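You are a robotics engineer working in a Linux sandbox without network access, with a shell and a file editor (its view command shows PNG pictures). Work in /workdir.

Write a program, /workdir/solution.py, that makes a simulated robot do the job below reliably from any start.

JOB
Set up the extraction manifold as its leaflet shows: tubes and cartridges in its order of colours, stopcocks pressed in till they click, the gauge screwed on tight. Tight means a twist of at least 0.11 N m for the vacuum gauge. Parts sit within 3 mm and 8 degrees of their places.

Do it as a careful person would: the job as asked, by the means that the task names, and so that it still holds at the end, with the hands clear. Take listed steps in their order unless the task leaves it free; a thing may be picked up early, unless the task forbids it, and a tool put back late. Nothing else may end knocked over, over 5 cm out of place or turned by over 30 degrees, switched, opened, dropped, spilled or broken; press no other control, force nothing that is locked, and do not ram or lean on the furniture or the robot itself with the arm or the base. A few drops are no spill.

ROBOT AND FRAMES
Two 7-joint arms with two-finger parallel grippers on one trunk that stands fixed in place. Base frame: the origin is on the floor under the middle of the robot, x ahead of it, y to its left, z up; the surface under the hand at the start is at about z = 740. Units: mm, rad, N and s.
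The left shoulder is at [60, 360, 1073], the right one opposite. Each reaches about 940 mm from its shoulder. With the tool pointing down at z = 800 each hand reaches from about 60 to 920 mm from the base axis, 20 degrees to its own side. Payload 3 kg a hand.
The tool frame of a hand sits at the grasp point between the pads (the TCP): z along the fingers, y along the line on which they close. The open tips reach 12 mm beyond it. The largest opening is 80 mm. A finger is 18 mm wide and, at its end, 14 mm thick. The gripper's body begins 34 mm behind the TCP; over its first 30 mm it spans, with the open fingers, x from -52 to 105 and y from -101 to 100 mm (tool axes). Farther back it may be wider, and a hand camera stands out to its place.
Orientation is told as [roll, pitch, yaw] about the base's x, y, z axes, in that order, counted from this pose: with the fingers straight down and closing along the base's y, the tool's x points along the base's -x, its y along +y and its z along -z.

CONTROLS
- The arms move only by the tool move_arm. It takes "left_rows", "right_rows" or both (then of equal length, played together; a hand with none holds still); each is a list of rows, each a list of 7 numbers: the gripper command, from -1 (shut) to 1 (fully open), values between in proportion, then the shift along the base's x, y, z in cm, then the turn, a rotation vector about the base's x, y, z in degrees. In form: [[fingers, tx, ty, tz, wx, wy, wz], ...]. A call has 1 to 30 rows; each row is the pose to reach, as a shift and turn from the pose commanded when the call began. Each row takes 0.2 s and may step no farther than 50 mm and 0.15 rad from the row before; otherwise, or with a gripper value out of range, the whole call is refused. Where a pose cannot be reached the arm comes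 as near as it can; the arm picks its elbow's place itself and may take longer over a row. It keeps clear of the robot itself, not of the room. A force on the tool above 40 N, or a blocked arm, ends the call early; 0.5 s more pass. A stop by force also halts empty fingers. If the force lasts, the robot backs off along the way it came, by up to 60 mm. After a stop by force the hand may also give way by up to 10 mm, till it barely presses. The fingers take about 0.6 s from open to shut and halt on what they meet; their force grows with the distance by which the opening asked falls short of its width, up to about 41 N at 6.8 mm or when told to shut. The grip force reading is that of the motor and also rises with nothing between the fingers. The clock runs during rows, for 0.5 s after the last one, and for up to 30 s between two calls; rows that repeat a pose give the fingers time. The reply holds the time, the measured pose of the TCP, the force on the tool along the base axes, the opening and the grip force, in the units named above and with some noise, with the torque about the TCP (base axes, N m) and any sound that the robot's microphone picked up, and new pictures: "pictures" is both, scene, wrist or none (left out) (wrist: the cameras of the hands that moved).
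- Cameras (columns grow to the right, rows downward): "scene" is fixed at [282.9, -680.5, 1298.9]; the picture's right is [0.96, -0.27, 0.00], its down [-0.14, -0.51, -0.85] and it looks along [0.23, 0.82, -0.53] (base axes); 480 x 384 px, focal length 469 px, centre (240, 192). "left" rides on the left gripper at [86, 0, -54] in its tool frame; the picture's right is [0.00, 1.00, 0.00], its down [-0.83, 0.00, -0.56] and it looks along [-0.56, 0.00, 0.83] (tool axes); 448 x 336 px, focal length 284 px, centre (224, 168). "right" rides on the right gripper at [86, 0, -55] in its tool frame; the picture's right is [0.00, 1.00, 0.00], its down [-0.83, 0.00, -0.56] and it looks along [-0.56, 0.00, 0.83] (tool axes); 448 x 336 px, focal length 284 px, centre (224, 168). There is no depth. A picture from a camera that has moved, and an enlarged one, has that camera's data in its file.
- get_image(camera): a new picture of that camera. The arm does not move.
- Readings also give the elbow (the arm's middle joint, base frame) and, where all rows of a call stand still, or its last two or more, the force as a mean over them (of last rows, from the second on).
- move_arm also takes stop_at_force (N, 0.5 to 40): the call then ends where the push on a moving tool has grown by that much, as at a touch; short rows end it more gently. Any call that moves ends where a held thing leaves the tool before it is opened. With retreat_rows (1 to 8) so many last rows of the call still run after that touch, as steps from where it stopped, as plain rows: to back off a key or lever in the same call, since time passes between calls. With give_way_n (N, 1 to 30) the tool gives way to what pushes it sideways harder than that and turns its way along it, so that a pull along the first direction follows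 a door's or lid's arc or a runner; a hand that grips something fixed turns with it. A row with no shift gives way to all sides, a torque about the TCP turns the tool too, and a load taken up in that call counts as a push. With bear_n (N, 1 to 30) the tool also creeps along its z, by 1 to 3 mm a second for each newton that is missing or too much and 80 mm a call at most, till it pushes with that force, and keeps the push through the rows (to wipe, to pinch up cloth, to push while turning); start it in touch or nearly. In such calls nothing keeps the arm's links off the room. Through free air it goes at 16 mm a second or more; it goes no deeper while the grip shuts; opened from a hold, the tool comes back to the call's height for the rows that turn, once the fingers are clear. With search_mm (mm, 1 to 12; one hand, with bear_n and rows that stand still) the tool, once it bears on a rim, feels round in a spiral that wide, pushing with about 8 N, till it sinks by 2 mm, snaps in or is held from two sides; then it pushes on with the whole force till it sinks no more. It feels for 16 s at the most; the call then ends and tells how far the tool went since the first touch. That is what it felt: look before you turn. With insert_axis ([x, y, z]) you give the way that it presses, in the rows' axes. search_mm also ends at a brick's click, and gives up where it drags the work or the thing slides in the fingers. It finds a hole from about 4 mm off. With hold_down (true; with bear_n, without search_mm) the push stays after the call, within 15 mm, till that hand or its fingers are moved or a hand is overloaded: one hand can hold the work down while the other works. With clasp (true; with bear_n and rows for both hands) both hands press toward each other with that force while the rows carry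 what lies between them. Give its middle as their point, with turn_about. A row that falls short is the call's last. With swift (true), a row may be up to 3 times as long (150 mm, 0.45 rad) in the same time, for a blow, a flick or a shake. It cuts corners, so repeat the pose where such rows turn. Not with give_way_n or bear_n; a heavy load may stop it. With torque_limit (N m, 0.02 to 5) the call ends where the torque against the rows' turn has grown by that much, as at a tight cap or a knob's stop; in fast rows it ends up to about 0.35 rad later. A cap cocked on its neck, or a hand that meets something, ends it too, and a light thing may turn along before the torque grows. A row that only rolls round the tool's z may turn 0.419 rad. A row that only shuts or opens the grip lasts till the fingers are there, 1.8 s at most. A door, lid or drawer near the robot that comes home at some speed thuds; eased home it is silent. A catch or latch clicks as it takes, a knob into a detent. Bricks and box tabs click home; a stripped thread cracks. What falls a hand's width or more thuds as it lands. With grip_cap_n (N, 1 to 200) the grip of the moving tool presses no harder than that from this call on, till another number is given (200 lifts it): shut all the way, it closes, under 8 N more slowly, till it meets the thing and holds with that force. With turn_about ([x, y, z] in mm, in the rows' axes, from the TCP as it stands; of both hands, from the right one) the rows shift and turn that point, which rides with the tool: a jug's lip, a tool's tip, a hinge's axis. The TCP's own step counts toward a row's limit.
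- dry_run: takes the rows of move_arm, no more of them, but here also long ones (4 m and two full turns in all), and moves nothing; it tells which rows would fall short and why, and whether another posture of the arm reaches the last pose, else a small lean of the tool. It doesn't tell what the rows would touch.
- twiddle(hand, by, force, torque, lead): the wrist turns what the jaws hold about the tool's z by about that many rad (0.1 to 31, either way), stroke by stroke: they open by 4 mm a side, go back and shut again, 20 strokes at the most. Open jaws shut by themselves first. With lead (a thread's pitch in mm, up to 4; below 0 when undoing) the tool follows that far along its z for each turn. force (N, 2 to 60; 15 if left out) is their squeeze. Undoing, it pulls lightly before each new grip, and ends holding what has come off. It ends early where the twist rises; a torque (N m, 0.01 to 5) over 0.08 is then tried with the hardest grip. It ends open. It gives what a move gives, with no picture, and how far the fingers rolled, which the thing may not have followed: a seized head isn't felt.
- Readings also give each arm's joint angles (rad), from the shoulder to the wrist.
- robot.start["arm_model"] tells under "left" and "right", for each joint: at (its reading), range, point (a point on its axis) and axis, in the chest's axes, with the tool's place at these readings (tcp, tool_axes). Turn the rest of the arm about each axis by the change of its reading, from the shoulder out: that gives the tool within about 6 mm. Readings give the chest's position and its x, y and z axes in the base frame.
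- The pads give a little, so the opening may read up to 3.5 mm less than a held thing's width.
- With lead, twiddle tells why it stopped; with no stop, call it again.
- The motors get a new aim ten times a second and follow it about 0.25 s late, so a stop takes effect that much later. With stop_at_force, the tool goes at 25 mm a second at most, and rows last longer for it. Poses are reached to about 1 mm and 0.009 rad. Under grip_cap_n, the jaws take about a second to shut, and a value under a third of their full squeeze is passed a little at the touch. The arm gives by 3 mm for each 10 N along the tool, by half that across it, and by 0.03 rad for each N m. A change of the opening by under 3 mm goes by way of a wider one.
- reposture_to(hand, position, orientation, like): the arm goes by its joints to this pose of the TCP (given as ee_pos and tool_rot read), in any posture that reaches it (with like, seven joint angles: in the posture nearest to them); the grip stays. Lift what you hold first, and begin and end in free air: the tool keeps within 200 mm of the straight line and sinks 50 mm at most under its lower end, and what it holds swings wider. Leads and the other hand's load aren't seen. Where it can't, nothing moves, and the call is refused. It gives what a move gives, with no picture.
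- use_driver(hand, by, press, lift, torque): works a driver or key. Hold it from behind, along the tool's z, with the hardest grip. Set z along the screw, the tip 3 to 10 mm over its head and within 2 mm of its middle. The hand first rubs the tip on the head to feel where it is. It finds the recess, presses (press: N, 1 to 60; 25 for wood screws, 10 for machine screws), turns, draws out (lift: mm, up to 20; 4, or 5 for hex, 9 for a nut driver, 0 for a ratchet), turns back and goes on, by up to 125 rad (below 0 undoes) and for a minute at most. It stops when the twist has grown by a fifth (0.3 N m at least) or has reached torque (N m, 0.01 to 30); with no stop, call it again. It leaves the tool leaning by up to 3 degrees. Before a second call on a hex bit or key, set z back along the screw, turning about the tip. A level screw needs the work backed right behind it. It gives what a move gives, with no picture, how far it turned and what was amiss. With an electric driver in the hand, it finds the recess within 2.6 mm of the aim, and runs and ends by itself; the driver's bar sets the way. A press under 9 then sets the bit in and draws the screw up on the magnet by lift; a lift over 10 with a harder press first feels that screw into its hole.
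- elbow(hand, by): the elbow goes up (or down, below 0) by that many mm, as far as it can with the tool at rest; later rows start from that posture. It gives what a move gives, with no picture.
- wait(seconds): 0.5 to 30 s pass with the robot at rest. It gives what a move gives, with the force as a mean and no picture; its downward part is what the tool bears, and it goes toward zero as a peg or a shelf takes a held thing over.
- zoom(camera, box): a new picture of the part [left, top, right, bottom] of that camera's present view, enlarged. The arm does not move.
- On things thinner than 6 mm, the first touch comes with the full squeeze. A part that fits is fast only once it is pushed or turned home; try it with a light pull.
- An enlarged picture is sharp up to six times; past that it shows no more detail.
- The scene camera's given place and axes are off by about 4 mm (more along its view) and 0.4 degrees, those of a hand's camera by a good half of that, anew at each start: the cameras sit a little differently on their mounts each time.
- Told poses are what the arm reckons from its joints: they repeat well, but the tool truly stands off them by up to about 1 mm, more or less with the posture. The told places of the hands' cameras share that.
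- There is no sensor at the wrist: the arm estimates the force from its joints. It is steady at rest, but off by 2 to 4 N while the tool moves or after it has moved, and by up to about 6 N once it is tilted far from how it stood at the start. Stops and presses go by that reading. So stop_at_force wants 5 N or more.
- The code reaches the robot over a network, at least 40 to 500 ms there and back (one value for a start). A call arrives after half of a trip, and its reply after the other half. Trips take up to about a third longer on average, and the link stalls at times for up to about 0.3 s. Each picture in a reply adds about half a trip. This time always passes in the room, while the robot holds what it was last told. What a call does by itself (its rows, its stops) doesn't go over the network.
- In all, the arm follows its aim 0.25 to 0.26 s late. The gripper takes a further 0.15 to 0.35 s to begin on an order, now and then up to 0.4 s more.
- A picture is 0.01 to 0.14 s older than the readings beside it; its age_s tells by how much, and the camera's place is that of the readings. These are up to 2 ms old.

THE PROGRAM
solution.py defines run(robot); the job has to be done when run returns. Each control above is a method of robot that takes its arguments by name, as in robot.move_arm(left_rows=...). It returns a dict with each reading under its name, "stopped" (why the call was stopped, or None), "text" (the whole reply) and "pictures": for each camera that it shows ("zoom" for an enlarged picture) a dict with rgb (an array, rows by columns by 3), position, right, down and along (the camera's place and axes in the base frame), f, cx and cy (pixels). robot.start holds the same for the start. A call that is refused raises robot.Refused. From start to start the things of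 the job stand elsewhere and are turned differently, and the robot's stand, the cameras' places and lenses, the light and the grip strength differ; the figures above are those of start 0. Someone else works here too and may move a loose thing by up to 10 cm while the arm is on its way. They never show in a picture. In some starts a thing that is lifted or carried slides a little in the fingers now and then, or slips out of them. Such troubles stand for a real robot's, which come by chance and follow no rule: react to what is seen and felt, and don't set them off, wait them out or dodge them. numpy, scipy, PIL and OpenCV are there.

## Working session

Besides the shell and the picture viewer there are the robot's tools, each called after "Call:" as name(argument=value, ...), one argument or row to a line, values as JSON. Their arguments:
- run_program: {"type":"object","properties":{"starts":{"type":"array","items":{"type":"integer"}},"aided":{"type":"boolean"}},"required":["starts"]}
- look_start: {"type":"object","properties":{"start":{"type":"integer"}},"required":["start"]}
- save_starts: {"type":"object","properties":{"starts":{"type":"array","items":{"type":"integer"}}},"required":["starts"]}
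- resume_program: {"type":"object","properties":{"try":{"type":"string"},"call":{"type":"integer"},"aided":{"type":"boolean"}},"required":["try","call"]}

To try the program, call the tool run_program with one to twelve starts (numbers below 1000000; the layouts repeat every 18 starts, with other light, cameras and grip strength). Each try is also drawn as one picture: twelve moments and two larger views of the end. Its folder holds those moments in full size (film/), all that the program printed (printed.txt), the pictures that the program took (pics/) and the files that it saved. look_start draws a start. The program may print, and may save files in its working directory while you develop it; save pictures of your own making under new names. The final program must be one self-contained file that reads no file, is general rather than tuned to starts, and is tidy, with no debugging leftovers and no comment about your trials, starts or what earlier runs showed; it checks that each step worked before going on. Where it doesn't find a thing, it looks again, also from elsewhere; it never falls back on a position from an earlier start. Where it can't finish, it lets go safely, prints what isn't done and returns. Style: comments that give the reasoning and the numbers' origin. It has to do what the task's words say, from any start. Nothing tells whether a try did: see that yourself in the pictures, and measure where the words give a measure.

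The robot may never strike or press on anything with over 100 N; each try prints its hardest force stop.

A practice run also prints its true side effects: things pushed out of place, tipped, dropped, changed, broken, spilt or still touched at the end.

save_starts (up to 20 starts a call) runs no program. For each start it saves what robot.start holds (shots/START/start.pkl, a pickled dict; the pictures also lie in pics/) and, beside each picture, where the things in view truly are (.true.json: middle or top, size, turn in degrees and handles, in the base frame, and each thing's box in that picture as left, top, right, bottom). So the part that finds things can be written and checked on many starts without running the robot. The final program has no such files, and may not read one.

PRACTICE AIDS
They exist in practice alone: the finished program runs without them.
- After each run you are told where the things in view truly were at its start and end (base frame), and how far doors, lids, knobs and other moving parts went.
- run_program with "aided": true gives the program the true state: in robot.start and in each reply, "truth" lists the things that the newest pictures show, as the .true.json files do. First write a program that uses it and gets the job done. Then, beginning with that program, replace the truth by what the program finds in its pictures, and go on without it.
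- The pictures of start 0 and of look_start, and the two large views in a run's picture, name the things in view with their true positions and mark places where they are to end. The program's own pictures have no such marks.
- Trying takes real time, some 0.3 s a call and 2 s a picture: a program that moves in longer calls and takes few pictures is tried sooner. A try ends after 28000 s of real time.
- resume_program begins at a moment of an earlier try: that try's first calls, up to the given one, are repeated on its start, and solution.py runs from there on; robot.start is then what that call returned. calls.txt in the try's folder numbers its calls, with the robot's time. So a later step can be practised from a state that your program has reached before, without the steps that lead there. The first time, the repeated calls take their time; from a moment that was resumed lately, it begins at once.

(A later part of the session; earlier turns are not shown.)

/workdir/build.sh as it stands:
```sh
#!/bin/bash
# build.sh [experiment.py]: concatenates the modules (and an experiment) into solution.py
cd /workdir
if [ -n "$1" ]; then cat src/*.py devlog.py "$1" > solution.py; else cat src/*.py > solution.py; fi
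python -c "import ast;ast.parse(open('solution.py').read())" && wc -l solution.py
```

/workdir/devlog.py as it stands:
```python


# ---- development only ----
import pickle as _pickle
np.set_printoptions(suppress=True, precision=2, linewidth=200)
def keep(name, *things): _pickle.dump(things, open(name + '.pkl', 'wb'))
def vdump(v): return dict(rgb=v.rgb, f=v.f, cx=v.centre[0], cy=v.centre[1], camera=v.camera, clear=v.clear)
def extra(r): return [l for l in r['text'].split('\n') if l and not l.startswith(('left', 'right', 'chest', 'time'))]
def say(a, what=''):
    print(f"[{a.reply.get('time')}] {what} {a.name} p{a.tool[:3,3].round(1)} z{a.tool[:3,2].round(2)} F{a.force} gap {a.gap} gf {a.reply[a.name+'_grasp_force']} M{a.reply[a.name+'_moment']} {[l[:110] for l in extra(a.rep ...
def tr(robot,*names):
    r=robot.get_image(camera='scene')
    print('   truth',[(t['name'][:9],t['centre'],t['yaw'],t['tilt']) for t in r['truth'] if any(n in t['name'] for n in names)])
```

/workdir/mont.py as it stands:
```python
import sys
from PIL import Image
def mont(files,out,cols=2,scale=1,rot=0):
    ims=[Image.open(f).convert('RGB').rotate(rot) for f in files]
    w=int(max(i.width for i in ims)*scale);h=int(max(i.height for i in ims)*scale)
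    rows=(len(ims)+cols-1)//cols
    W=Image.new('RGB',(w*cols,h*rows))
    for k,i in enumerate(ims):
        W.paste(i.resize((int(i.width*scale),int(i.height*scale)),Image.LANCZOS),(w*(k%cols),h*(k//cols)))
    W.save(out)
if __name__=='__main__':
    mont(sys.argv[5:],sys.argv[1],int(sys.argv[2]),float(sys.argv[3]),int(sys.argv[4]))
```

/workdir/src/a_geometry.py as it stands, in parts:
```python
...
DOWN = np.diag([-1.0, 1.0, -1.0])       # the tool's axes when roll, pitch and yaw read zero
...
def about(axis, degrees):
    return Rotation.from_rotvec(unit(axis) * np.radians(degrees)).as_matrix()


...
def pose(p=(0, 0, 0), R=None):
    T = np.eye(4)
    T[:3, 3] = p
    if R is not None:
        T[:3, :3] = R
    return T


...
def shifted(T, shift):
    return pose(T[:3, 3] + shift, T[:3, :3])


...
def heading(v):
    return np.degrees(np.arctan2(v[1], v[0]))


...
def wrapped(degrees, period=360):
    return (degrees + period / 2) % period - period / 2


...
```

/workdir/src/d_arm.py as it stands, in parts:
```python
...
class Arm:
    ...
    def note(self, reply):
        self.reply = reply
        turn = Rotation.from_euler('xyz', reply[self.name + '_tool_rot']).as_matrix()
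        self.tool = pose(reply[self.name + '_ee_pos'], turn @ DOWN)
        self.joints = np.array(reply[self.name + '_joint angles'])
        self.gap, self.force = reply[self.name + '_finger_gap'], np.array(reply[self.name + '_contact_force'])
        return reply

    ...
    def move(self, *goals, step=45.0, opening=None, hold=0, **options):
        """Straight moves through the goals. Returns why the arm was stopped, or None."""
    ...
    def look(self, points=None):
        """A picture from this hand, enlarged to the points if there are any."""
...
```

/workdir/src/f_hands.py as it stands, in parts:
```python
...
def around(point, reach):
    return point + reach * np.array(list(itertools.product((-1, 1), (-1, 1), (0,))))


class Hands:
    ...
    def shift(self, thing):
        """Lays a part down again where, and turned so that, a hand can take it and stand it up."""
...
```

Call:
resume_program(
  try="015_start2",
  call=156,
  aided=true,
)

```text
start 2: the program ran to its end; ended at 350 s after 58 calls; force stops 0; side effects: spe gauge is still touched; picture: runs/016_start2/film.png
truly, at the start (base frame, mm): tube carrier middle [460.0, 338.0, 802.0], turned -90.0 degrees; manifold lid middle [585.0, 338.0, 767.0], turned -90.0 degrees; collection tube middle [610.0, -174.0, 796.0], turned -90.0 degrees; extraction cartridge middle [479.0, 115.0, 755.0], turned 156.0 degrees; collection tube middle [610.0, -90.0, 796.0], turned -90.0 degrees; extraction cartridge middle [356.0, -124.0, 757.0], turned -152.0 degrees; collection tube middle [610.0, -216.0, 796.0], turned -90.0 degrees; extraction cartridge middle [462.0, 217.0, 755.0], turned 84.0 degrees; collection tube middle [610.0, -132.0, 796.0], turned -90.0 degrees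; extraction cartridge middle [626.0, 1.0, 755.0], turned -22.0 degrees; stopcock middle [319.0, 15.0, 746.0], turned 24.0 degrees; stopcock middle [627.0, 73.0, 752.0], turned -125.0 degrees; stopcock middle [443.0, -293.0, 746.0], turned -169.0 degrees; stopcock middle [364.0, -204.0, 752.0], turned -11.0 degrees; vacuum gauge middle [335.0, 186.0, 756.0], turned 13.0 degrees; manifold tank middle [550.0, 79.0, 812.0], turned -90.0 degrees
truly, at the end (base frame, mm): tube carrier middle [540.0, 108.0, 813.0], turned -90.0 degrees; manifold lid middle [541.0, 109.0, 893.0], turned -90.0 degrees; extraction cartridge middle [474.0, 116.0, 755.0], turned 160.0 degrees; collection tube middle [540.0, 80.0, 811.0], turned -90.0 degrees; extraction cartridge middle [385.0, 105.0, 755.0], turned 105.0 degrees; collection tube middle [540.0, 40.0, 811.0], turned -90.0 degrees; extraction cartridge middle [629.0, 0.0, 755.0], turned -22.0 degrees; stopcock middle [536.0, 138.0, 899.0], turned -90.0 degrees; stopcock middle [627.0, 73.0, 752.0], turned -125.0 degrees; vacuum gauge middle [539.0, -35.0, 856.0], turned 129.0 degrees; manifold tank middle [540.0, 79.0, 812.0], turned -90.0 degrees; manifold kit tray middle [505.0, 100.0, 758.0], turned -90.0 degrees; extraction manifold leaflet middle [788.0, 107.0, 873.0], turned -91.0 degrees
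   located green cartridge 0.74 0.71
   measured green cartridge 0.64 [0.  0.8 1. ] [0.1 1.6 0.2]
   grasp right 3.3 [ 0.34 -0.04 -0.94] [26.] [-0.94 -0.    0.33] [19.8  0.   2.5]
[257.9] shut right p[448.2 222.4 764.4] z[ 0.34 -0.04 -0.94] F[-2.8  1.2  0.1] gap 14.3 gf 31.1 M[-0.03, 0.09, 0.01] []
   shift 155 589 0.5 [470.32 302.31 756.77]
   located green cartridge 0.63 0.65
   measured green cartridge 0.66 [ 1.  -0.1 -0.5] [ 0.  -0.   0.2]
   grasp left 1.9 [-0.07 -0.6  -0.79] [25.7] [-0.78  0.   -0.63] [35.8  0.  41.3]
[293.9] shut left p[476.9 354.1 765.4] z[-0.07 -0.6  -0.8 ] F[-0.6  1.  -1.9] gap 13.9 gf 31.0 M[-0.22, -0.1, -0.08] []
   in hand green cartridge 0.71 [0.8 0.1 0.1] [ 0.1 -0.4 -0. ]
[308.5] hover left p[550.7 137.3 990.6] z[-0.77 -0.02 -0.64] F[-3.4  1.1 -0.6] gap 13.9 gf 31.0 M[0.13, 0.1, 0.24] []
[541.1 136.8 915.8]
   in hand green cartridge 0.5 [ 4.2 -0.2  0.5] [-0.2 -4.3 -0. ]
[309.7] over left p[551.9 136.6 980.6] z[-0.72 -0.01 -0.69] F[-1.6 -0.6 -0.6] gap 13.9 gf 31.5 M[0.11, -0.1, 0.19] []
[310.8] z7 left p[551.7 136.3 978.9] z[-0.72 -0.02 -0.69] F[-0.7 -2.   4. ] gap 13.9 gf 30.5 M[0.21, 0.13, 0.01] []
      at [ 0.31 -0.67  8.9 ]
[311.9] z4 left p[552.  136.5 979. ] z[-0.72 -0.02 -0.69] F[-1.5 -0.8  0.9] gap 13.9 gf 30.9 M[0.35, -0.14, 0.02] ['stopped in row 3 (left hand): the force on the tool changed by as much as was asked; the commanded pose now li']
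      at [ 0.61 -0.56  9.  ]
   truth [('extractio', [474.0, 116.0, 755.0], 160.0, 88), ('extractio', [359.0, -122.0, 756.0], -150.0, 85), ('extractio', [544.0, 136.0, 954.0], -111.0, 4)]
   truth [('extractio', [474.0, 116.0, 755.0], 160.0, 88), ('extractio', [359.0, -122.0, 756.0], -150.0, 85), ('extractio', [385.0, 105.0, 755.0], 105.0, 88)]
   measured gauge 0.73 [-5.2  0.5 -0.2] [ 0.   0.  -6.8]
   grasp right 2.0 [-0.  0. -1.] [50.] [-0.  0. -1.] [-0.  0. 34.]
[340.9] shut right p[333.3 187.3 777.1] z[-0.   -0.01 -1.  ] F[-1.8 -0.1 -0.4] gap 38.6 gf 31.0 M[0.14, 0.07, 0.0] []
[[  0.5   -0.87   0.   540.3 ]
 [  0.87   0.5    0.   -35.  ]
 [  0.     0.     1.   828.  ]
 [  0.     0.     0.     1.  ]]
   in hand gauge 0.95 [ 0.5  0.1 -2.7] [ 0.1  0.4 -0. ]
```

```bash
cd /workdir && cat runs/016_start2/printed.txt | cut -c1-200; tail -1 runs/016_start2/calls.txt; python mont.py tmp/m.png 4 0.7 0 $(ls runs/016_start2/pics/*{zoom,left}.png | sort | tail -12)
```

```text
   located green cartridge 0.74 0.71
   measured green cartridge 0.64 [0.  0.8 1. ] [0.1 1.6 0.2]
   grasp right 3.3 [ 0.34 -0.04 -0.94] [26.] [-0.94 -0.    0.33] [19.8  0.   2.5]
[257.9] shut right p[448.2 222.4 764.4] z[ 0.34 -0.04 -0.94] F[-2.8  1.2  0.1] gap 14.3 gf 31.1 M[-0.03, 0.09, 0.01] []
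   shift 155 589 0.5 [470.32 302.31 756.77]
   located green cartridge 0.63 0.65
   measured green cartridge 0.66 [ 1.  -0.1 -0.5] [ 0.  -0.   0.2]
   grasp left 1.9 [-0.07 -0.6  -0.79] [25.7] [-0.78  0.   -0.63] [35.8  0.  41.3]
[293.9] shut left p[476.9 354.1 765.4] z[-0.07 -0.6  -0.8 ] F[-0.6  1.  -1.9] gap 13.9 gf 31.0 M[-0.22, -0.1, -0.08] []
   in hand green cartridge 0.71 [0.8 0.1 0.1] [ 0.1 -0.4 -0. ]
[308.5] hover left p[550.7 137.3 990.6] z[-0.77 -0.02 -0.64] F[-3.4  1.1 -0.6] gap 13.9 gf 31.0 M[0.13, 0.1, 0.24] []
[541.1 136.8 915.8]
   in hand green cartridge 0.5 [ 4.2 -0.2  0.5] [-0.2 -4.3 -0. ]
[309.7] over left p[551.9 136.6 980.6] z[-0.72 -0.01 -0.69] F[-1.6 -0.6 -0.6] gap 13.9 gf 31.5 M[0.11, -0.1, 0.19] []
[310.8] z7 left p[551.7 136.3 978.9] z[-0.72 -0.02 -0.69] F[-0.7 -2.   4. ] gap 13.9 gf 30.5 M[0.21, 0.13, 0.01] []
      at [ 0.31 -0.67  8.9 ]
[311.9] z4 left p[552.  136.5 979. ] z[-0.72 -0.02 -0.69] F[-1.5 -0.8  0.9] gap 13.9 gf 30.9 M[0.35, -0.14, 0.02] ['stopped in row 3 (left hand): the force on the tool changed by as much as was asked;
      at [ 0.61 -0.56  9.  ]
   truth [('extractio', [474.0, 116.0, 755.0], 160.0, 88), ('extractio', [359.0, -122.0, 756.0], -150.0, 85), ('extractio', [544.0, 136.0, 954.0], -111.0, 4)]
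   truth [('extractio', [474.0, 116.0, 755.0], 160.0, 88), ('extractio', [359.0, -122.0, 756.0], -150.0, 85), ('extractio', [385.0, 105.0, 755.0], 105.0, 88)]
   measured gauge 0.73 [-5.2  0.5 -0.2] [ 0.   0.  -6.8]
   grasp right 2.0 [-0.  0. -1.] [50.] [-0.  0. -1.] [-0.  0. 34.]
[340.9] shut right p[333.3 187.3 777.1] z[-0.   -0.01 -1.  ] F[-1.8 -0.1 -0.4] gap 38.6 gf 31.0 M[0.14, 0.07, 0.0] []
[[  0.5   -0.87   0.   540.3 ]
 [  0.87   0.5    0.   -35.  ]
 [  0.     0.     1.   828.  ]
 [  0.     0.     0.     1.  ]]
   in hand gauge 0.95 [ 0.5  0.1 -2.7] [ 0.1  0.4 -0. ]
214 350.0 s get_image
```

View /workdir/tmp/m.png

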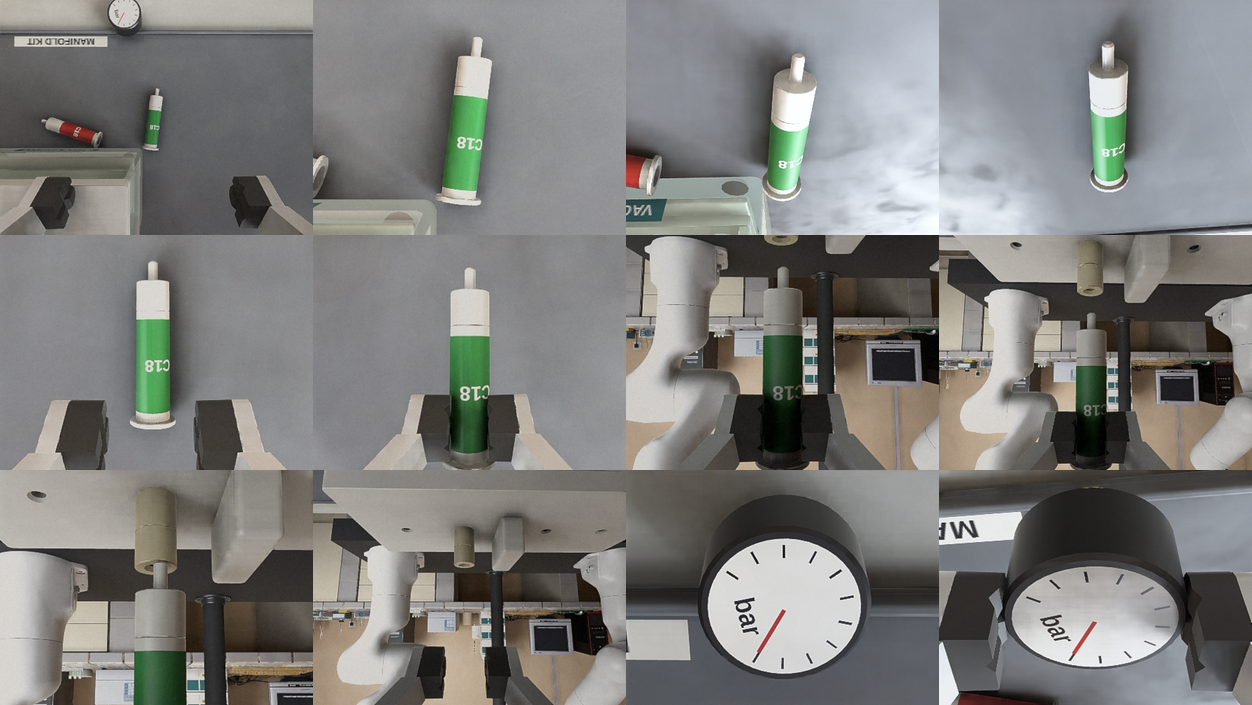

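```bash
cd /workdir
cat > x11.py <<'E'
def run(robot):
    A=Arm(robot,'right'); A.opening=0; stud=np.array([540.3,-35.,828])
    def T(yaw,z=None): return pose((*stud[:2],A.tool[2,3] if z is None else z),about(Z,90+yaw)@DOWN)
    A.move(T(20,850),stop_at_force=7); say(A,'down'); tr(robot,'gauge')
    for k in range(16):
        st=A.move(T(-20),hold=1,bear_n=4,torque_limit=.3); say(A,f'turn{k} yaw {wrapped(heading(A.tool[:3,0])-270):.0f}'); tr(robot,'gauge')
        if k in(0,5): A.look(around(stud+40*Z,25))
        A.move(A.tool,opening=48,hold=1)
        A.move(T(20)); A.move(A.tool,opening=0,hold=1,grip_cap_n=14)
    A.move(A.tool,opening=50,hold=2); A.move(shifted(A.tool,50*Z)); A.look(around(stud+20*Z,40))
E
./build.sh x11.py
```

```text
1221 solution.py
```

Call:
resume_program(
  try="016_start2",
  call=214,
  aided=true,
)

```text
start 2: the program ran to its end; ended at 471 s after 88 calls; force stops 0; side effects: none; picture: runs/017_start2/film.png
truly, at the start (base frame, mm): tube carrier middle [460.0, 338.0, 802.0], turned -90.0 degrees; manifold lid middle [585.0, 338.0, 767.0], turned -90.0 degrees; collection tube middle [610.0, -174.0, 796.0], turned -90.0 degrees; extraction cartridge middle [479.0, 115.0, 755.0], turned 156.0 degrees; collection tube middle [610.0, -90.0, 796.0], turned -90.0 degrees; extraction cartridge middle [356.0, -124.0, 757.0], turned -152.0 degrees; collection tube middle [610.0, -216.0, 796.0], turned -90.0 degrees; extraction cartridge middle [462.0, 217.0, 755.0], turned 84.0 degrees; collection tube middle [610.0, -132.0, 796.0], turned -90.0 degrees; extraction cartridge middle [626.0, 1.0, 755.0], turned -22.0 degrees; stopcock middle [319.0, 15.0, 746.0], turned 24.0 degrees; stopcock middle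 [627.0, 73.0, 752.0], turned -125.0 degrees; stopcock middle [443.0, -293.0, 746.0], turned -169.0 degrees; stopcock middle [364.0, -204.0, 752.0], turned -11.0 degrees; vacuum gauge middle [335.0, 186.0, 756.0], turned 13.0 degrees; manifold tank middle [550.0, 79.0, 812.0], turned -90.0 degrees
truly, at the end (base frame, mm): tube carrier middle [540.0, 108.0, 813.0], turned -90.0 degrees; manifold lid middle [541.0, 109.0, 893.0], turned -90.0 degrees; extraction cartridge middle [474.0, 116.0, 755.0], turned 160.0 degrees; collection tube middle [540.0, 80.0, 811.0], turned -90.0 degrees; extraction cartridge middle [385.0, 105.0, 755.0], turned 105.0 degrees; collection tube middle [540.0, 40.0, 811.0], turned -90.0 degrees; extraction cartridge middle [629.0, 0.0, 755.0], turned -22.0 degrees; stopcock middle [627.0, 73.0, 752.0], turned -125.0 degrees; vacuum gauge middle [540.0, -35.0, 837.0], turned -81.0 degrees; manifold tank middle [540.0, 79.0, 812.0], turned -90.0 degrees; manifold kit tray middle [505.0, 100.0, 758.0], turned -90.0 degrees; extraction manifold leaflet middle [788.0, 107.0, 873.0], turned -91.0 degrees
84.0] turn4 yaw -20 right p[539.6 -36.3 850.8] z[-0. -0. -1.] F[-2.6 -2.2  3.4] gap 39.1 gf 11.9 M[0.03, 0.28, -0.03] []
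   truth [('vacuum ga', [540.0, -35.0, 838.0], -74.0, 0)]
[391.4] turn5 yaw -20 right p[540.5 -34.1 849.1] z[ 0.  0. -1.] F[-3.9 -0.4  3.9] gap 39.5 gf 11.9 M[0.08, 0.46, 0.11] []
   truth [('vacuum ga', [540.0, -35.0, 837.0], -113.0, 0)]
[399.2] turn6 yaw -20 right p[539.7 -36.1 846.2] z[ 0. -0. -1.] F[-4.8 -5.   3.4] gap 39.8 gf 12.1 M[0.24, 0.33, 0.06] []
   truth [('vacuum ga', [540.0, -35.0, 837.0], -153.0, 0)]
[405.5] turn7 yaw 15 right p[539.8 -33.9 845.7] z[-0.  0. -1.] F[-0.6 -1.7  0.9] gap 39.3 gf 11.8 M[0.56, 0.29, 0.2] ['stopped in row 3 (right hand): the torque grew by the amount asked; the commanded pose is now the measured one']
   truth [('vacuum ga', [540.0, -35.0, 837.0], -157.0, 0)]
[411.6] turn8 yaw -20 right p[540.  -35.3 845.4] z[ 0.  0. -1.] F[-7.5 -4.   5.5] gap 39.8 gf 12.3 M[0.55, -0.14, 0.18] []
   truth [('vacuum ga', [540.0, -35.0, 837.0], 163.0, 0)]
[420.4] turn9 yaw -20 right p[540.4 -34.3 845.8] z[ 0. -0. -1.] F[-3.2  2.4  6.2] gap 39.2 gf 11.8 M[0.01, 0.38, 0.14] []
   truth [('vacuum ga', [540.0, -35.0, 837.0], 124.0, 0)]
[428.5] turn10 yaw -20 right p[540.2 -35.2 845.8] z[ 0.  0. -1.] F[-5.1 -1.8  3.5] gap 39.3 gf 12.0 M[0.27, 0.15, -0.02] []
   truth [('vacuum ga', [541.0, -35.0, 837.0], 84.0, 0)]
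[435.7] turn11 yaw -2 right p[540.3 -34.8 845.6] z[ 0.  0. -1.] F[-0.3  0.1 -0.9] gap 39.8 gf 12.8 M[0.09, 0.23, 0.09] ['stopped in row 4 (right hand): the torque grew by the amount asked; the commanded pose is now the measured one']
   truth [('vacuum ga', [541.0, -35.0, 837.0], 62.0, 0)]
[441.9] turn12 yaw -20 right p[540.1 -35.2 845.6] z[ 0.  0. -1.] F[-5.2 -3.5  2.9] gap 39.8 gf 12.4 M[0.09, 0.29, 0.05] []
   truth [('vacuum ga', [541.0, -35.0, 837.0], 21.0, 0)]
[449.6] turn13 yaw -19 right p[540.4 -34.6 845.7] z[ 0.  0. -1.] F[ 0.3 -0.8  0.8] gap 39.8 gf 12.1 M[0.66, 0.18, 0.17] []
   truth [('vacuum ga', [541.0, -35.0, 837.0], -17.0, 0)]
[456.8] turn14 yaw -20 right p[540.2 -35.1 845.9] z[-0. -0. -1.] F[-1.2  0.   5.1] gap 39.3 gf 12.1 M[0.16, 0.25, -0.06] []
   truth [('vacuum ga', [541.0, -35.0, 837.0], -57.0, 0)]
[464.1] turn15 yaw -4 right p[540.4 -34.6 845.7] z[ 0.  0. -1.] F[-1.2 -0.2 -0.4] gap 39.1 gf 12.7 M[0.18, 0.18, 0.17] ['stopped in row 5 (right hand): the torque grew by the amount asked; the commanded pose is now the measured one']
   truth [('vacuum ga', [540.0, -35.0, 837.0], -81.0, 0)]
```

```bash
cd /workdir && cat runs/017_start2/printed.txt | sed 's/right p//; s/z\[[^]]*\]//' | paste - - | cut -c1-270; tail -1 runs/017_start2/calls.txt
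```

```text
[351.8] down [539.8 -36.  859.5]  F[-2.3 -0.2  0.8] gap 38.5 gf 31.0 M[0.1, 0.07, 0.19] ['stopped in row 1 (right hand): the force on the tool changed by as much as was asked; the commanded pose now l']	   truth [('vacuum ga', [540.0, -35.0, 838.0], 129.0, 0)]
[353.8] turn0 yaw -20 [539.  -36.  859.3]  F[-7.9 -4.5  0.7] gap 38.5 gf 31.1 M[0.23, 0.19, 0.02] []	   truth [('vacuum ga', [540.0, -35.0, 838.0], 89.0, 0)]
[361.7] turn1 yaw -20 [541.2 -33.2 858.1]  F[-3.5  0.6  3.2] gap 39.3 gf 12.2 M[0.09, 0.37, 0.11] []	   truth [('vacuum ga', [541.0, -35.0, 838.0], 48.0, 0)]
[369.4] turn2 yaw -20 [540.  -36.2 856.2]  F[-0.1 -5.   2.7] gap 39.2 gf 12.1 M[0.2, 0.37, 0.04] []	   truth [('vacuum ga', [541.0, -35.0, 838.0], 8.0, 0)]
[376.5] turn3 yaw -20 [541.  -33.3 854. ]  F[-1.   3.3  3. ] gap 38.9 gf 12.0 M[0.1, 0.39, 0.06] []	   truth [('vacuum ga', [541.0, -35.0, 838.0], -32.0, 0)]
[384.0] turn4 yaw -20 [539.6 -36.3 850.8]  F[-2.6 -2.2  3.4] gap 39.1 gf 11.9 M[0.03, 0.28, -0.03] []	   truth [('vacuum ga', [540.0, -35.0, 838.0], -74.0, 0)]
[391.4] turn5 yaw -20 [540.5 -34.1 849.1]  F[-3.9 -0.4  3.9] gap 39.5 gf 11.9 M[0.08, 0.46, 0.11] []	   truth [('vacuum ga', [540.0, -35.0, 837.0], -113.0, 0)]
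[399.2] turn6 yaw -20 [539.7 -36.1 846.2]  F[-4.8 -5.   3.4] gap 39.8 gf 12.1 M[0.24, 0.33, 0.06] []	   truth [('vacuum ga', [540.0, -35.0, 837.0], -153.0, 0)]
[405.5] turn7 yaw 15 [539.8 -33.9 845.7]  F[-0.6 -1.7  0.9] gap 39.3 gf 11.8 M[0.56, 0.29, 0.2] ['stopped in row 3 (right hand): the torque grew by the amount asked; the commanded pose is now the measured one']	   truth [('vacuum ga', [540.0, -35.0, 837.0], -157.0, 0)]
[411.6] turn8 yaw -20 [540.  -35.3 845.4]  F[-7.5 -4.   5.5] gap 39.8 gf 12.3 M[0.55, -0.14, 0.18] []	   truth [('vacuum ga', [540.0, -35.0, 837.0], 163.0, 0)]
[420.4] turn9 yaw -20 [540.4 -34.3 845.8]  F[-3.2  2.4  6.2] gap 39.2 gf 11.8 M[0.01, 0.38, 0.14] []	   truth [('vacuum ga', [540.0, -35.0, 837.0], 124.0, 0)]
[428.5] turn10 yaw -20 [540.2 -35.2 845.8]  F[-5.1 -1.8  3.5] gap 39.3 gf 12.0 M[0.27, 0.15, -0.02] []	   truth [('vacuum ga', [541.0, -35.0, 837.0], 84.0, 0)]
[435.7] turn11 yaw -2 [540.3 -34.8 845.6]  F[-0.3  0.1 -0.9] gap 39.8 gf 12.8 M[0.09, 0.23, 0.09] ['stopped in row 4 (right hand): the torque grew by the amount asked; the commanded pose is now the measured one']	   truth [('vacuum ga', [541.0, -35.0, 837.0], 62.0, 0)]
[441.9] turn12 yaw -20 [540.1 -35.2 845.6]  F[-5.2 -3.5  2.9] gap 39.8 gf 12.4 M[0.09, 0.29, 0.05] []	   truth [('vacuum ga', [541.0, -35.0, 837.0], 21.0, 0)]
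[449.6] turn13 yaw -19 [540.4 -34.6 845.7]  F[ 0.3 -0.8  0.8] gap 39.8 gf 12.1 M[0.66, 0.18, 0.17] []	   truth [('vacuum ga', [541.0, -35.0, 837.0], -17.0, 0)]
[456.8] turn14 yaw -20 [540.2 -35.1 845.9]  F[-1.2  0.   5.1] gap 39.3 gf 12.1 M[0.16, 0.25, -0.06] []	   truth [('vacuum ga', [541.0, -35.0, 837.0], -57.0, 0)]
[464.1] turn15 yaw -4 [540.4 -34.6 845.7]  F[-1.2 -0.2 -0.4] gap 39.1 gf 12.7 M[0.18, 0.18, 0.17] ['stopped in row 5 (right hand): the torque grew by the amount asked; the commanded pose is now the measured one']	   truth [('vacuum ga', [540.0, -35.0, 837.0], -81.0, 0)]
302 471.2 s zoom
```

```bash
cd /workdir
cat > x12.py <<'E'
def run(robot):
    A=Arm(robot,'right'); A.opening=50; stud=np.array([540.3,-35.,828])
    def T(yaw,z=855): return pose((*stud[:2],z),about(Z,90+yaw)@DOWN)
    for k in range(22):
        A.move(T(20),opening=48)
        A.note(robot.twiddle(hand='right',by=.7,force=15,torque=.2,lead=1.0)); print(f"[{A.reply['time']}] yaw {wrapped(heading(A.tool[:3,0])-270):.0f} z {A.tool[2,3]} gap {A.gap}",extra(A.reply),end=' '); tr(robot,'gauge')
    A.move(shifted(A.tool,50*Z),opening=50); A.look(around(stud+20*Z,40))
E
./build.sh x12.py
```

```text
1218 solution.py
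```

Call:
resume_program(
  try="017_start2",
  call=301,
  aided=true,
)

```text
start 2: the program ran to its end; ended at 661 s after 69 calls; force stops 0; side effects: none; picture: runs/018_start2/film.png
truly, at the start (base frame, mm): tube carrier middle [460.0, 338.0, 802.0], turned -90.0 degrees; manifold lid middle [585.0, 338.0, 767.0], turned -90.0 degrees; collection tube middle [610.0, -174.0, 796.0], turned -90.0 degrees; extraction cartridge middle [479.0, 115.0, 755.0], turned 156.0 degrees; collection tube middle [610.0, -90.0, 796.0], turned -90.0 degrees; extraction cartridge middle [356.0, -124.0, 757.0], turned -152.0 degrees; collection tube middle [610.0, -216.0, 796.0], turned -90.0 degrees; extraction cartridge middle [462.0, 217.0, 755.0], turned 84.0 degrees; collection tube middle [610.0, -132.0, 796.0], turned -90.0 degrees; extraction cartridge middle [626.0, 1.0, 755.0], turned -22.0 degrees; stopcock middle [319.0, 15.0, 746.0], turned 24.0 degrees; stopcock middle [627.0, 73.0, 752.0], turned -125.0 degrees; stopcock middle [443.0, -293.0, 746.0], turned -169.0 degrees; stopcock middle [364.0, -204.0, 752.0], turned -11.0 degrees; vacuum gauge middle [335.0, 186.0, 756.0], turned 13.0 degrees; manifold tank middle [550.0, 79.0, 812.0], turned -90.0 degrees
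truly, at the end (base frame, mm): tube carrier middle [540.0, 108.0, 813.0], turned -90.0 degrees; manifold lid middle [541.0, 109.0, 893.0], turned -90.0 degrees; extraction cartridge middle [474.0, 116.0, 755.0], turned 160.0 degrees; collection tube middle [540.0, 80.0, 811.0], turned -90.0 degrees; extraction cartridge middle [385.0, 105.0, 755.0], turned 105.0 degrees; collection tube middle [540.0, 40.0, 811.0], turned -90.0 degrees; extraction cartridge middle [630.0, 0.0, 755.0], turned -22.0 degrees; stopcock middle [627.0, 73.0, 752.0], turned -125.0 degrees; vacuum gauge middle [540.0, -35.0, 834.0], turned 131.0 degrees; manifold tank middle [540.0, 79.0, 812.0], turned -90.0 degrees; manifold kit tray middle [505.0, 100.0, 758.0], turned -90.0 degrees; extraction manifold leaflet middle [788.0, 107.0, 873.0], turned -91.0 degrees
 0.698', 'strokes: 1']    truth [('vacuum ga', [540.0, -35.0, 836.0], 118.0, 0)]
[511.8] yaw -20 z 854.8 gap 60.1 ['fingers rolled: 0.698', 'strokes: 1']    truth [('vacuum ga', [540.0, -35.0, 836.0], 78.0, 0)]
[520.0] yaw -20 z 855.2 gap 58.9 ['fingers rolled: 0.698', 'strokes: 1']    truth [('vacuum ga', [540.0, -35.0, 836.0], 38.0, 0)]
[528.2] yaw -20 z 854.7 gap 60.2 ['fingers rolled: 0.698', 'strokes: 1']    truth [('vacuum ga', [540.0, -35.0, 836.0], -2.0, 0)]
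[536.4] yaw -20 z 854.6 gap 60.3 ['fingers rolled: 0.698', 'strokes: 1']    truth [('vacuum ga', [540.0, -35.0, 836.0], -42.0, 0)]
[544.6] yaw -20 z 855.1 gap 60.1 ['fingers rolled: 0.698', 'strokes: 1']    truth [('vacuum ga', [540.0, -35.0, 835.0], -82.0, 0)]
[552.8] yaw -20 z 855.6 gap 58.9 ['fingers rolled: 0.698', 'strokes: 1']    truth [('vacuum ga', [540.0, -35.0, 835.0], -123.0, 0)]
[561.0] yaw -20 z 854.9 gap 60.1 ['fingers rolled: 0.698', 'strokes: 1']    truth [('vacuum ga', [540.0, -35.0, 835.0], -163.0, 0)]
[569.2] yaw -20 z 854.4 gap 60.2 ['fingers rolled: 0.698', 'strokes: 1']    truth [('vacuum ga', [540.0, -35.0, 835.0], 157.0, 0)]
[577.4] yaw -20 z 855.0 gap 60.3 ['fingers rolled: 0.698', 'strokes: 1']    truth [('vacuum ga', [540.0, -35.0, 835.0], 117.0, 0)]
[586.1] yaw -20 z 854.9 gap 60.1 ['fingers rolled: 0.698', 'strokes: 1']    truth [('vacuum ga', [540.0, -35.0, 835.0], 77.0, 0)]
[594.4] yaw -20 z 855.0 gap 58.9 ['fingers rolled: 0.698', 'strokes: 1']    truth [('vacuum ga', [540.0, -35.0, 835.0], 36.0, 0)]
[602.6] yaw -20 z 855.3 gap 60.1 ['fingers rolled: 0.698', 'strokes: 1']    truth [('vacuum ga', [540.0, -35.0, 835.0], -4.0, 0)]
[610.8] yaw -20 z 854.8 gap 60.3 ['fingers rolled: 0.698', 'strokes: 1']    truth [('vacuum ga', [540.0, -35.0, 835.0], -44.0, 0)]
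[619.0] yaw -20 z 854.9 gap 60.2 ['fingers rolled: 0.698', 'strokes: 1']    truth [('vacuum ga', [540.0, -35.0, 834.0], -84.0, 0)]
[627.2] yaw -20 z 854.8 gap 59.9 ['fingers rolled: 0.698', 'strokes: 1']    truth [('vacuum ga', [540.0, -35.0, 834.0], -124.0, 0)]
[635.4] yaw -20 z 855.0 gap 58.9 ['fingers rolled: 0.698', 'strokes: 1']    truth [('vacuum ga', [540.0, -35.0, 834.0], -165.0, 0)]
[643.6] yaw -20 z 855.0 gap 60.1 ['fingers rolled: 0.698', 'strokes: 1']    truth [('vacuum ga', [540.0, -35.0, 834.0], 155.0, 0)]
[659.7] yaw -5 z 855.3 gap 60.1 ['fingers rolled: 0.157', 'strokes: 2', 'stopped: the twist at the wrist rose to the torque asked for']    truth [('vacuum ga', [540.0, -35.0, 834.0], 131.0, 0)]
```

```bash
cd /workdir && cat runs/018_start2/printed.txt | cut -c1-330 | head -12
```

```text
[479.0] yaw -20 z 854.8 gap 58.9 ['fingers rolled: 0.698', 'strokes: 1']    truth [('vacuum ga', [540.0, -35.0, 836.0], -122.0, 0)]
[487.2] yaw -20 z 854.3 gap 60.1 ['fingers rolled: 0.698', 'strokes: 1']    truth [('vacuum ga', [540.0, -35.0, 836.0], -162.0, 0)]
[495.4] yaw -20 z 855.3 gap 60.3 ['fingers rolled: 0.698', 'strokes: 1']    truth [('vacuum ga', [540.0, -35.0, 836.0], 158.0, 0)]
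[503.6] yaw -20 z 855.1 gap 60.3 ['fingers rolled: 0.698', 'strokes: 1']    truth [('vacuum ga', [540.0, -35.0, 836.0], 118.0, 0)]
[511.8] yaw -20 z 854.8 gap 60.1 ['fingers rolled: 0.698', 'strokes: 1']    truth [('vacuum ga', [540.0, -35.0, 836.0], 78.0, 0)]
[520.0] yaw -20 z 855.2 gap 58.9 ['fingers rolled: 0.698', 'strokes: 1']    truth [('vacuum ga', [540.0, -35.0, 836.0], 38.0, 0)]
[528.2] yaw -20 z 854.7 gap 60.2 ['fingers rolled: 0.698', 'strokes: 1']    truth [('vacuum ga', [540.0, -35.0, 836.0], -2.0, 0)]
[536.4] yaw -20 z 854.6 gap 60.3 ['fingers rolled: 0.698', 'strokes: 1']    truth [('vacuum ga', [540.0, -35.0, 836.0], -42.0, 0)]
[544.6] yaw -20 z 855.1 gap 60.1 ['fingers rolled: 0.698', 'strokes: 1']    truth [('vacuum ga', [540.0, -35.0, 835.0], -82.0, 0)]
[552.8] yaw -20 z 855.6 gap 58.9 ['fingers rolled: 0.698', 'strokes: 1']    truth [('vacuum ga', [540.0, -35.0, 835.0], -123.0, 0)]
[561.0] yaw -20 z 854.9 gap 60.1 ['fingers rolled: 0.698', 'strokes: 1']    truth [('vacuum ga', [540.0, -35.0, 835.0], -163.0, 0)]
[569.2] yaw -20 z 854.4 gap 60.2 ['fingers rolled: 0.698', 'strokes: 1']    truth [('vacuum ga', [540.0, -35.0, 835.0], 157.0, 0)]
```

```bash
cd /workdir
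tail -3 runs/018_start2/calls.txt
cat > x13.py <<'E'
def run(robot):
    A=Arm(robot,'right'); A.opening=50; stud=np.array([540.3,-35.,828])
    def T(yaw,z=855): return pose((*stud[:2],z),about(Z,90+yaw)@DOWN)
    for tq in (.2,.2,.25,.3,.3,.4,.5,.7,1.):
        A.move(T(20),opening=48)
        A.note(robot.twiddle(hand='right',by=.7,force=15,torque=tq,lead=1.0)); print(f"{tq} [{A.reply['time']}] yaw {wrapped(heading(A.tool[:3,0])-270):.0f} z {A.tool[2,3]} gap {A.gap}",A.reply['stopped'],extra(A.reply),end=' '); tr(robot,'gauge','tank')
    print({k:v for k,v in A.reply.items() if not k.startswith(('left','right','chest','truth'))})
E
./build.sh x13.py
```

```text
368 659.8 s get_image
369 660.8 s move_arm
370 660.8 s zoom
1218 solution.py
```

Call:
resume_program(
  try="018_start2",
  call=368,
  aided=true,
)

```text
start 2: the program ran to its end; ended at 772 s after 28 calls; force stops 0; side effects: none; picture: runs/019_start2/film.png
truly, at the start (base frame, mm): tube carrier middle [460.0, 338.0, 802.0], turned -90.0 degrees; manifold lid middle [585.0, 338.0, 767.0], turned -90.0 degrees; collection tube middle [610.0, -174.0, 796.0], turned -90.0 degrees; extraction cartridge middle [479.0, 115.0, 755.0], turned 156.0 degrees; collection tube middle [610.0, -90.0, 796.0], turned -90.0 degrees; extraction cartridge middle [356.0, -124.0, 757.0], turned -152.0 degrees; collection tube middle [610.0, -216.0, 796.0], turned -90.0 degrees; extraction cartridge middle [462.0, 217.0, 755.0], turned 84.0 degrees; collection tube middle [610.0, -132.0, 796.0], turned -90.0 degrees; extraction cartridge middle [626.0, 1.0, 755.0], turned -22.0 degrees; stopcock middle [319.0, 15.0, 746.0], turned 24.0 degrees; stopcock middle [627.0, 73.0, 752.0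], turned -125.0 degrees; stopcock middle [443.0, -293.0, 746.0], turned -169.0 degrees; stopcock middle [364.0, -204.0, 752.0], turned -11.0 degrees; vacuum gauge middle [335.0, 186.0, 756.0], turned 13.0 degrees; manifold tank middle [550.0, 79.0, 812.0], turned -90.0 degrees
truly, at the end (base frame, mm): tube carrier middle [540.0, 108.0, 813.0], turned -90.0 degrees; manifold lid middle [541.0, 108.0, 893.0], turned -90.0 degrees; extraction cartridge middle [474.0, 116.0, 755.0], turned 160.0 degrees; collection tube middle [540.0, 79.0, 811.0], turned -90.0 degrees; extraction cartridge middle [385.0, 105.0, 755.0], turned 105.0 degrees; collection tube middle [540.0, 39.0, 811.0], turned -90.0 degrees; extraction cartridge middle [630.0, 0.0, 755.0], turned -22.0 degrees; stopcock middle [627.0, 73.0, 752.0], turned -125.0 degrees; vacuum gauge middle [540.0, -35.0, 834.0], turned 129.0 degrees; manifold tank middle [540.0, 79.0, 812.0], turned -90.0 degrees; manifold kit tray middle [505.0, 100.0, 758.0], turned -90.0 degrees; extraction manifold leaflet middle [788.0, 107.0, 873.0], turned -91.0 degrees
sked for ['fingers rolled: 0.244', 'strokes: 2', 'stopped: the twist at the wrist rose to the torque asked for']    truth [('vacuum ga', [540.0, -35.0, 834.0], 130.0, 0), ('manifold ', [540.0, 79.0, 812.0], -90.0, 0)]
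0.3 [719.4] yaw 2 z 855.4 gap 59.6 the twist at the wrist rose to the torque asked for ['fingers rolled: 0.297', 'strokes: 2', 'stopped: the twist at the wrist rose to the torque asked for']    truth [('vacuum ga', [540.0, -35.0, 834.0], 129.0, 0), ('manifold ', [540.0, 79.0, 812.0], -90.0, 0)]
0.3 [736.5] yaw -19 z 855.6 gap 59.6 the twist at the wrist rose to the torque asked for ['fingers rolled: 0.576', 'strokes: 2', 'stopped: the twist at the wrist rose to the torque asked for']    truth [('vacuum ga', [540.0, -35.0, 834.0], 129.0, 0), ('manifold ', [540.0, 79.0, 812.0], -90.0, 0)]
0.4 [746.0] yaw -20 z 855.4 gap 59.6 None ['fingers rolled: 0.698', 'strokes: 1']    truth [('vacuum ga', [540.0, -35.0, 834.0], 129.0, 0), ('manifold ', [540.0, 79.0, 812.0], -90.0, 0)]
0.5 [755.4] yaw -20 z 854.9 gap 60.1 None ['fingers rolled: 0.698', 'strokes: 1']    truth [('vacuum ga', [540.0, -35.0, 834.0], 129.0, 0), ('manifold ', [540.0, 79.0, 812.0], -90.0, 0)]
0.7 [764.2] yaw -20 z 855.5 gap 59.6 None ['fingers rolled: 0.698', 'strokes: 1']    truth [('vacuum ga', [540.0, -35.0, 834.0], 129.0, 0), ('manifold ', [540.0, 79.0, 812.0], -90.0, 0)]
1.0 [772.4] yaw -20 z 854.3 gap 59.8 None ['fingers rolled: 0.698', 'strokes: 1']    truth [('vacuum ga', [540.0, -35.0, 834.0], 129.0, 0), ('manifold ', [540.0, 79.0, 812.0], -90.0, 0)]
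{'stopped': None, 'text': 'time: 772.4\nleft_ee_pos: [330.6, 559.8, 1120.2]\nleft_tool_rot: [0.004, 0.005, 0.0]\nleft_contact_force: [-2.2, -1.5, -3.1]\nleft_mean force: [-1.97, -1.85, -3.0]\nleft_moment: [0.16, -0.05, -0.22]\nleft_finger_gap: 19.7\nleft_grasp_force: 0.1\nleft_joint angles: [-0.494, -0.71, -0.115, 2.588, -0.084, 1.264, -0.559]\nleft_elbow: [-71.1, 299.8, 1366.0]\nright_ee_pos: [540.2, -35.9, 854.3]\nright_tool_rot: [-0.002, -0.002, 1.218]\nright_contact_force: [-1.7, -0.3, 0.2]\nright_mean force: [-1.67, 0.19, -0.16]\nright_moment: [0.04, 0.18, 0.15]\nright_finger_gap: 59.8\nright_grasp_force: 0.0\nright_joint angles: [-1.503, -0.845, 2.035, 2.04, 0.99, 0.927, -1.241]\nright_elbow: [116.1, -94.9, 1255.1]\nchest position: [0.0, -0.0, 1072.9]\nchest axes: [[1.0, 0.0, 0.0], [0.0, 1.0, 0.0], [0.0, 0.0, 1.0]]\nfingers rolled: 0.698\nstrokes: 1', 'time': 772.4, 'fingers rolled': 0.698, 'strokes': 1, 'pictures': {}}
```

```bash
cd /workdir && cat runs/019_start2/printed.txt | cut -c1-330 | head -5
```

```text
0.2 [674.2] yaw 13 z 855.7 gap 59.8 the twist at the wrist rose to the torque asked for ['fingers rolled: 0.035', 'strokes: 2', 'stopped: the twist at the wrist rose to the torque asked for']    truth [('vacuum ga', [540.0, -35.0, 834.0], 131.0, 0), ('manifold ', [540.0, 79.0, 812.0], -90.0, 0)]
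0.2 [688.6] yaw 13 z 854.6 gap 60.1 the twist at the wrist rose to the torque asked for ['fingers rolled: 0.017', 'strokes: 2', 'stopped: the twist at the wrist rose to the torque asked for']    truth [('vacuum ga', [540.0, -35.0, 834.0], 132.0, 0), ('manifold ', [540.0, 79.0, 812.0], -90.0, 0)]
0.25 [704.3] yaw 4 z 855.4 gap 59.6 the twist at the wrist rose to the torque asked for ['fingers rolled: 0.244', 'strokes: 2', 'stopped: the twist at the wrist rose to the torque asked for']    truth [('vacuum ga', [540.0, -35.0, 834.0], 130.0, 0), ('manifold ', [540.0, 79.0, 812.0], -90.0, 0)]
0.3 [719.4] yaw 2 z 855.4 gap 59.6 the twist at the wrist rose to the torque asked for ['fingers rolled: 0.297', 'strokes: 2', 'stopped: the twist at the wrist rose to the torque asked for']    truth [('vacuum ga', [540.0, -35.0, 834.0], 129.0, 0), ('manifold ', [540.0, 79.0, 812.0], -90.0, 0)]
0.3 [736.5] yaw -19 z 855.6 gap 59.6 the twist at the wrist rose to the torque asked for ['fingers rolled: 0.576', 'strokes: 2', 'stopped: the twist at the wrist rose to the torque asked for']    truth [('vacuum ga', [540.0, -35.0, 834.0], 129.0, 0), ('manifold ', [540.0, 79.0, 812.0], -90.0, 0)]
```

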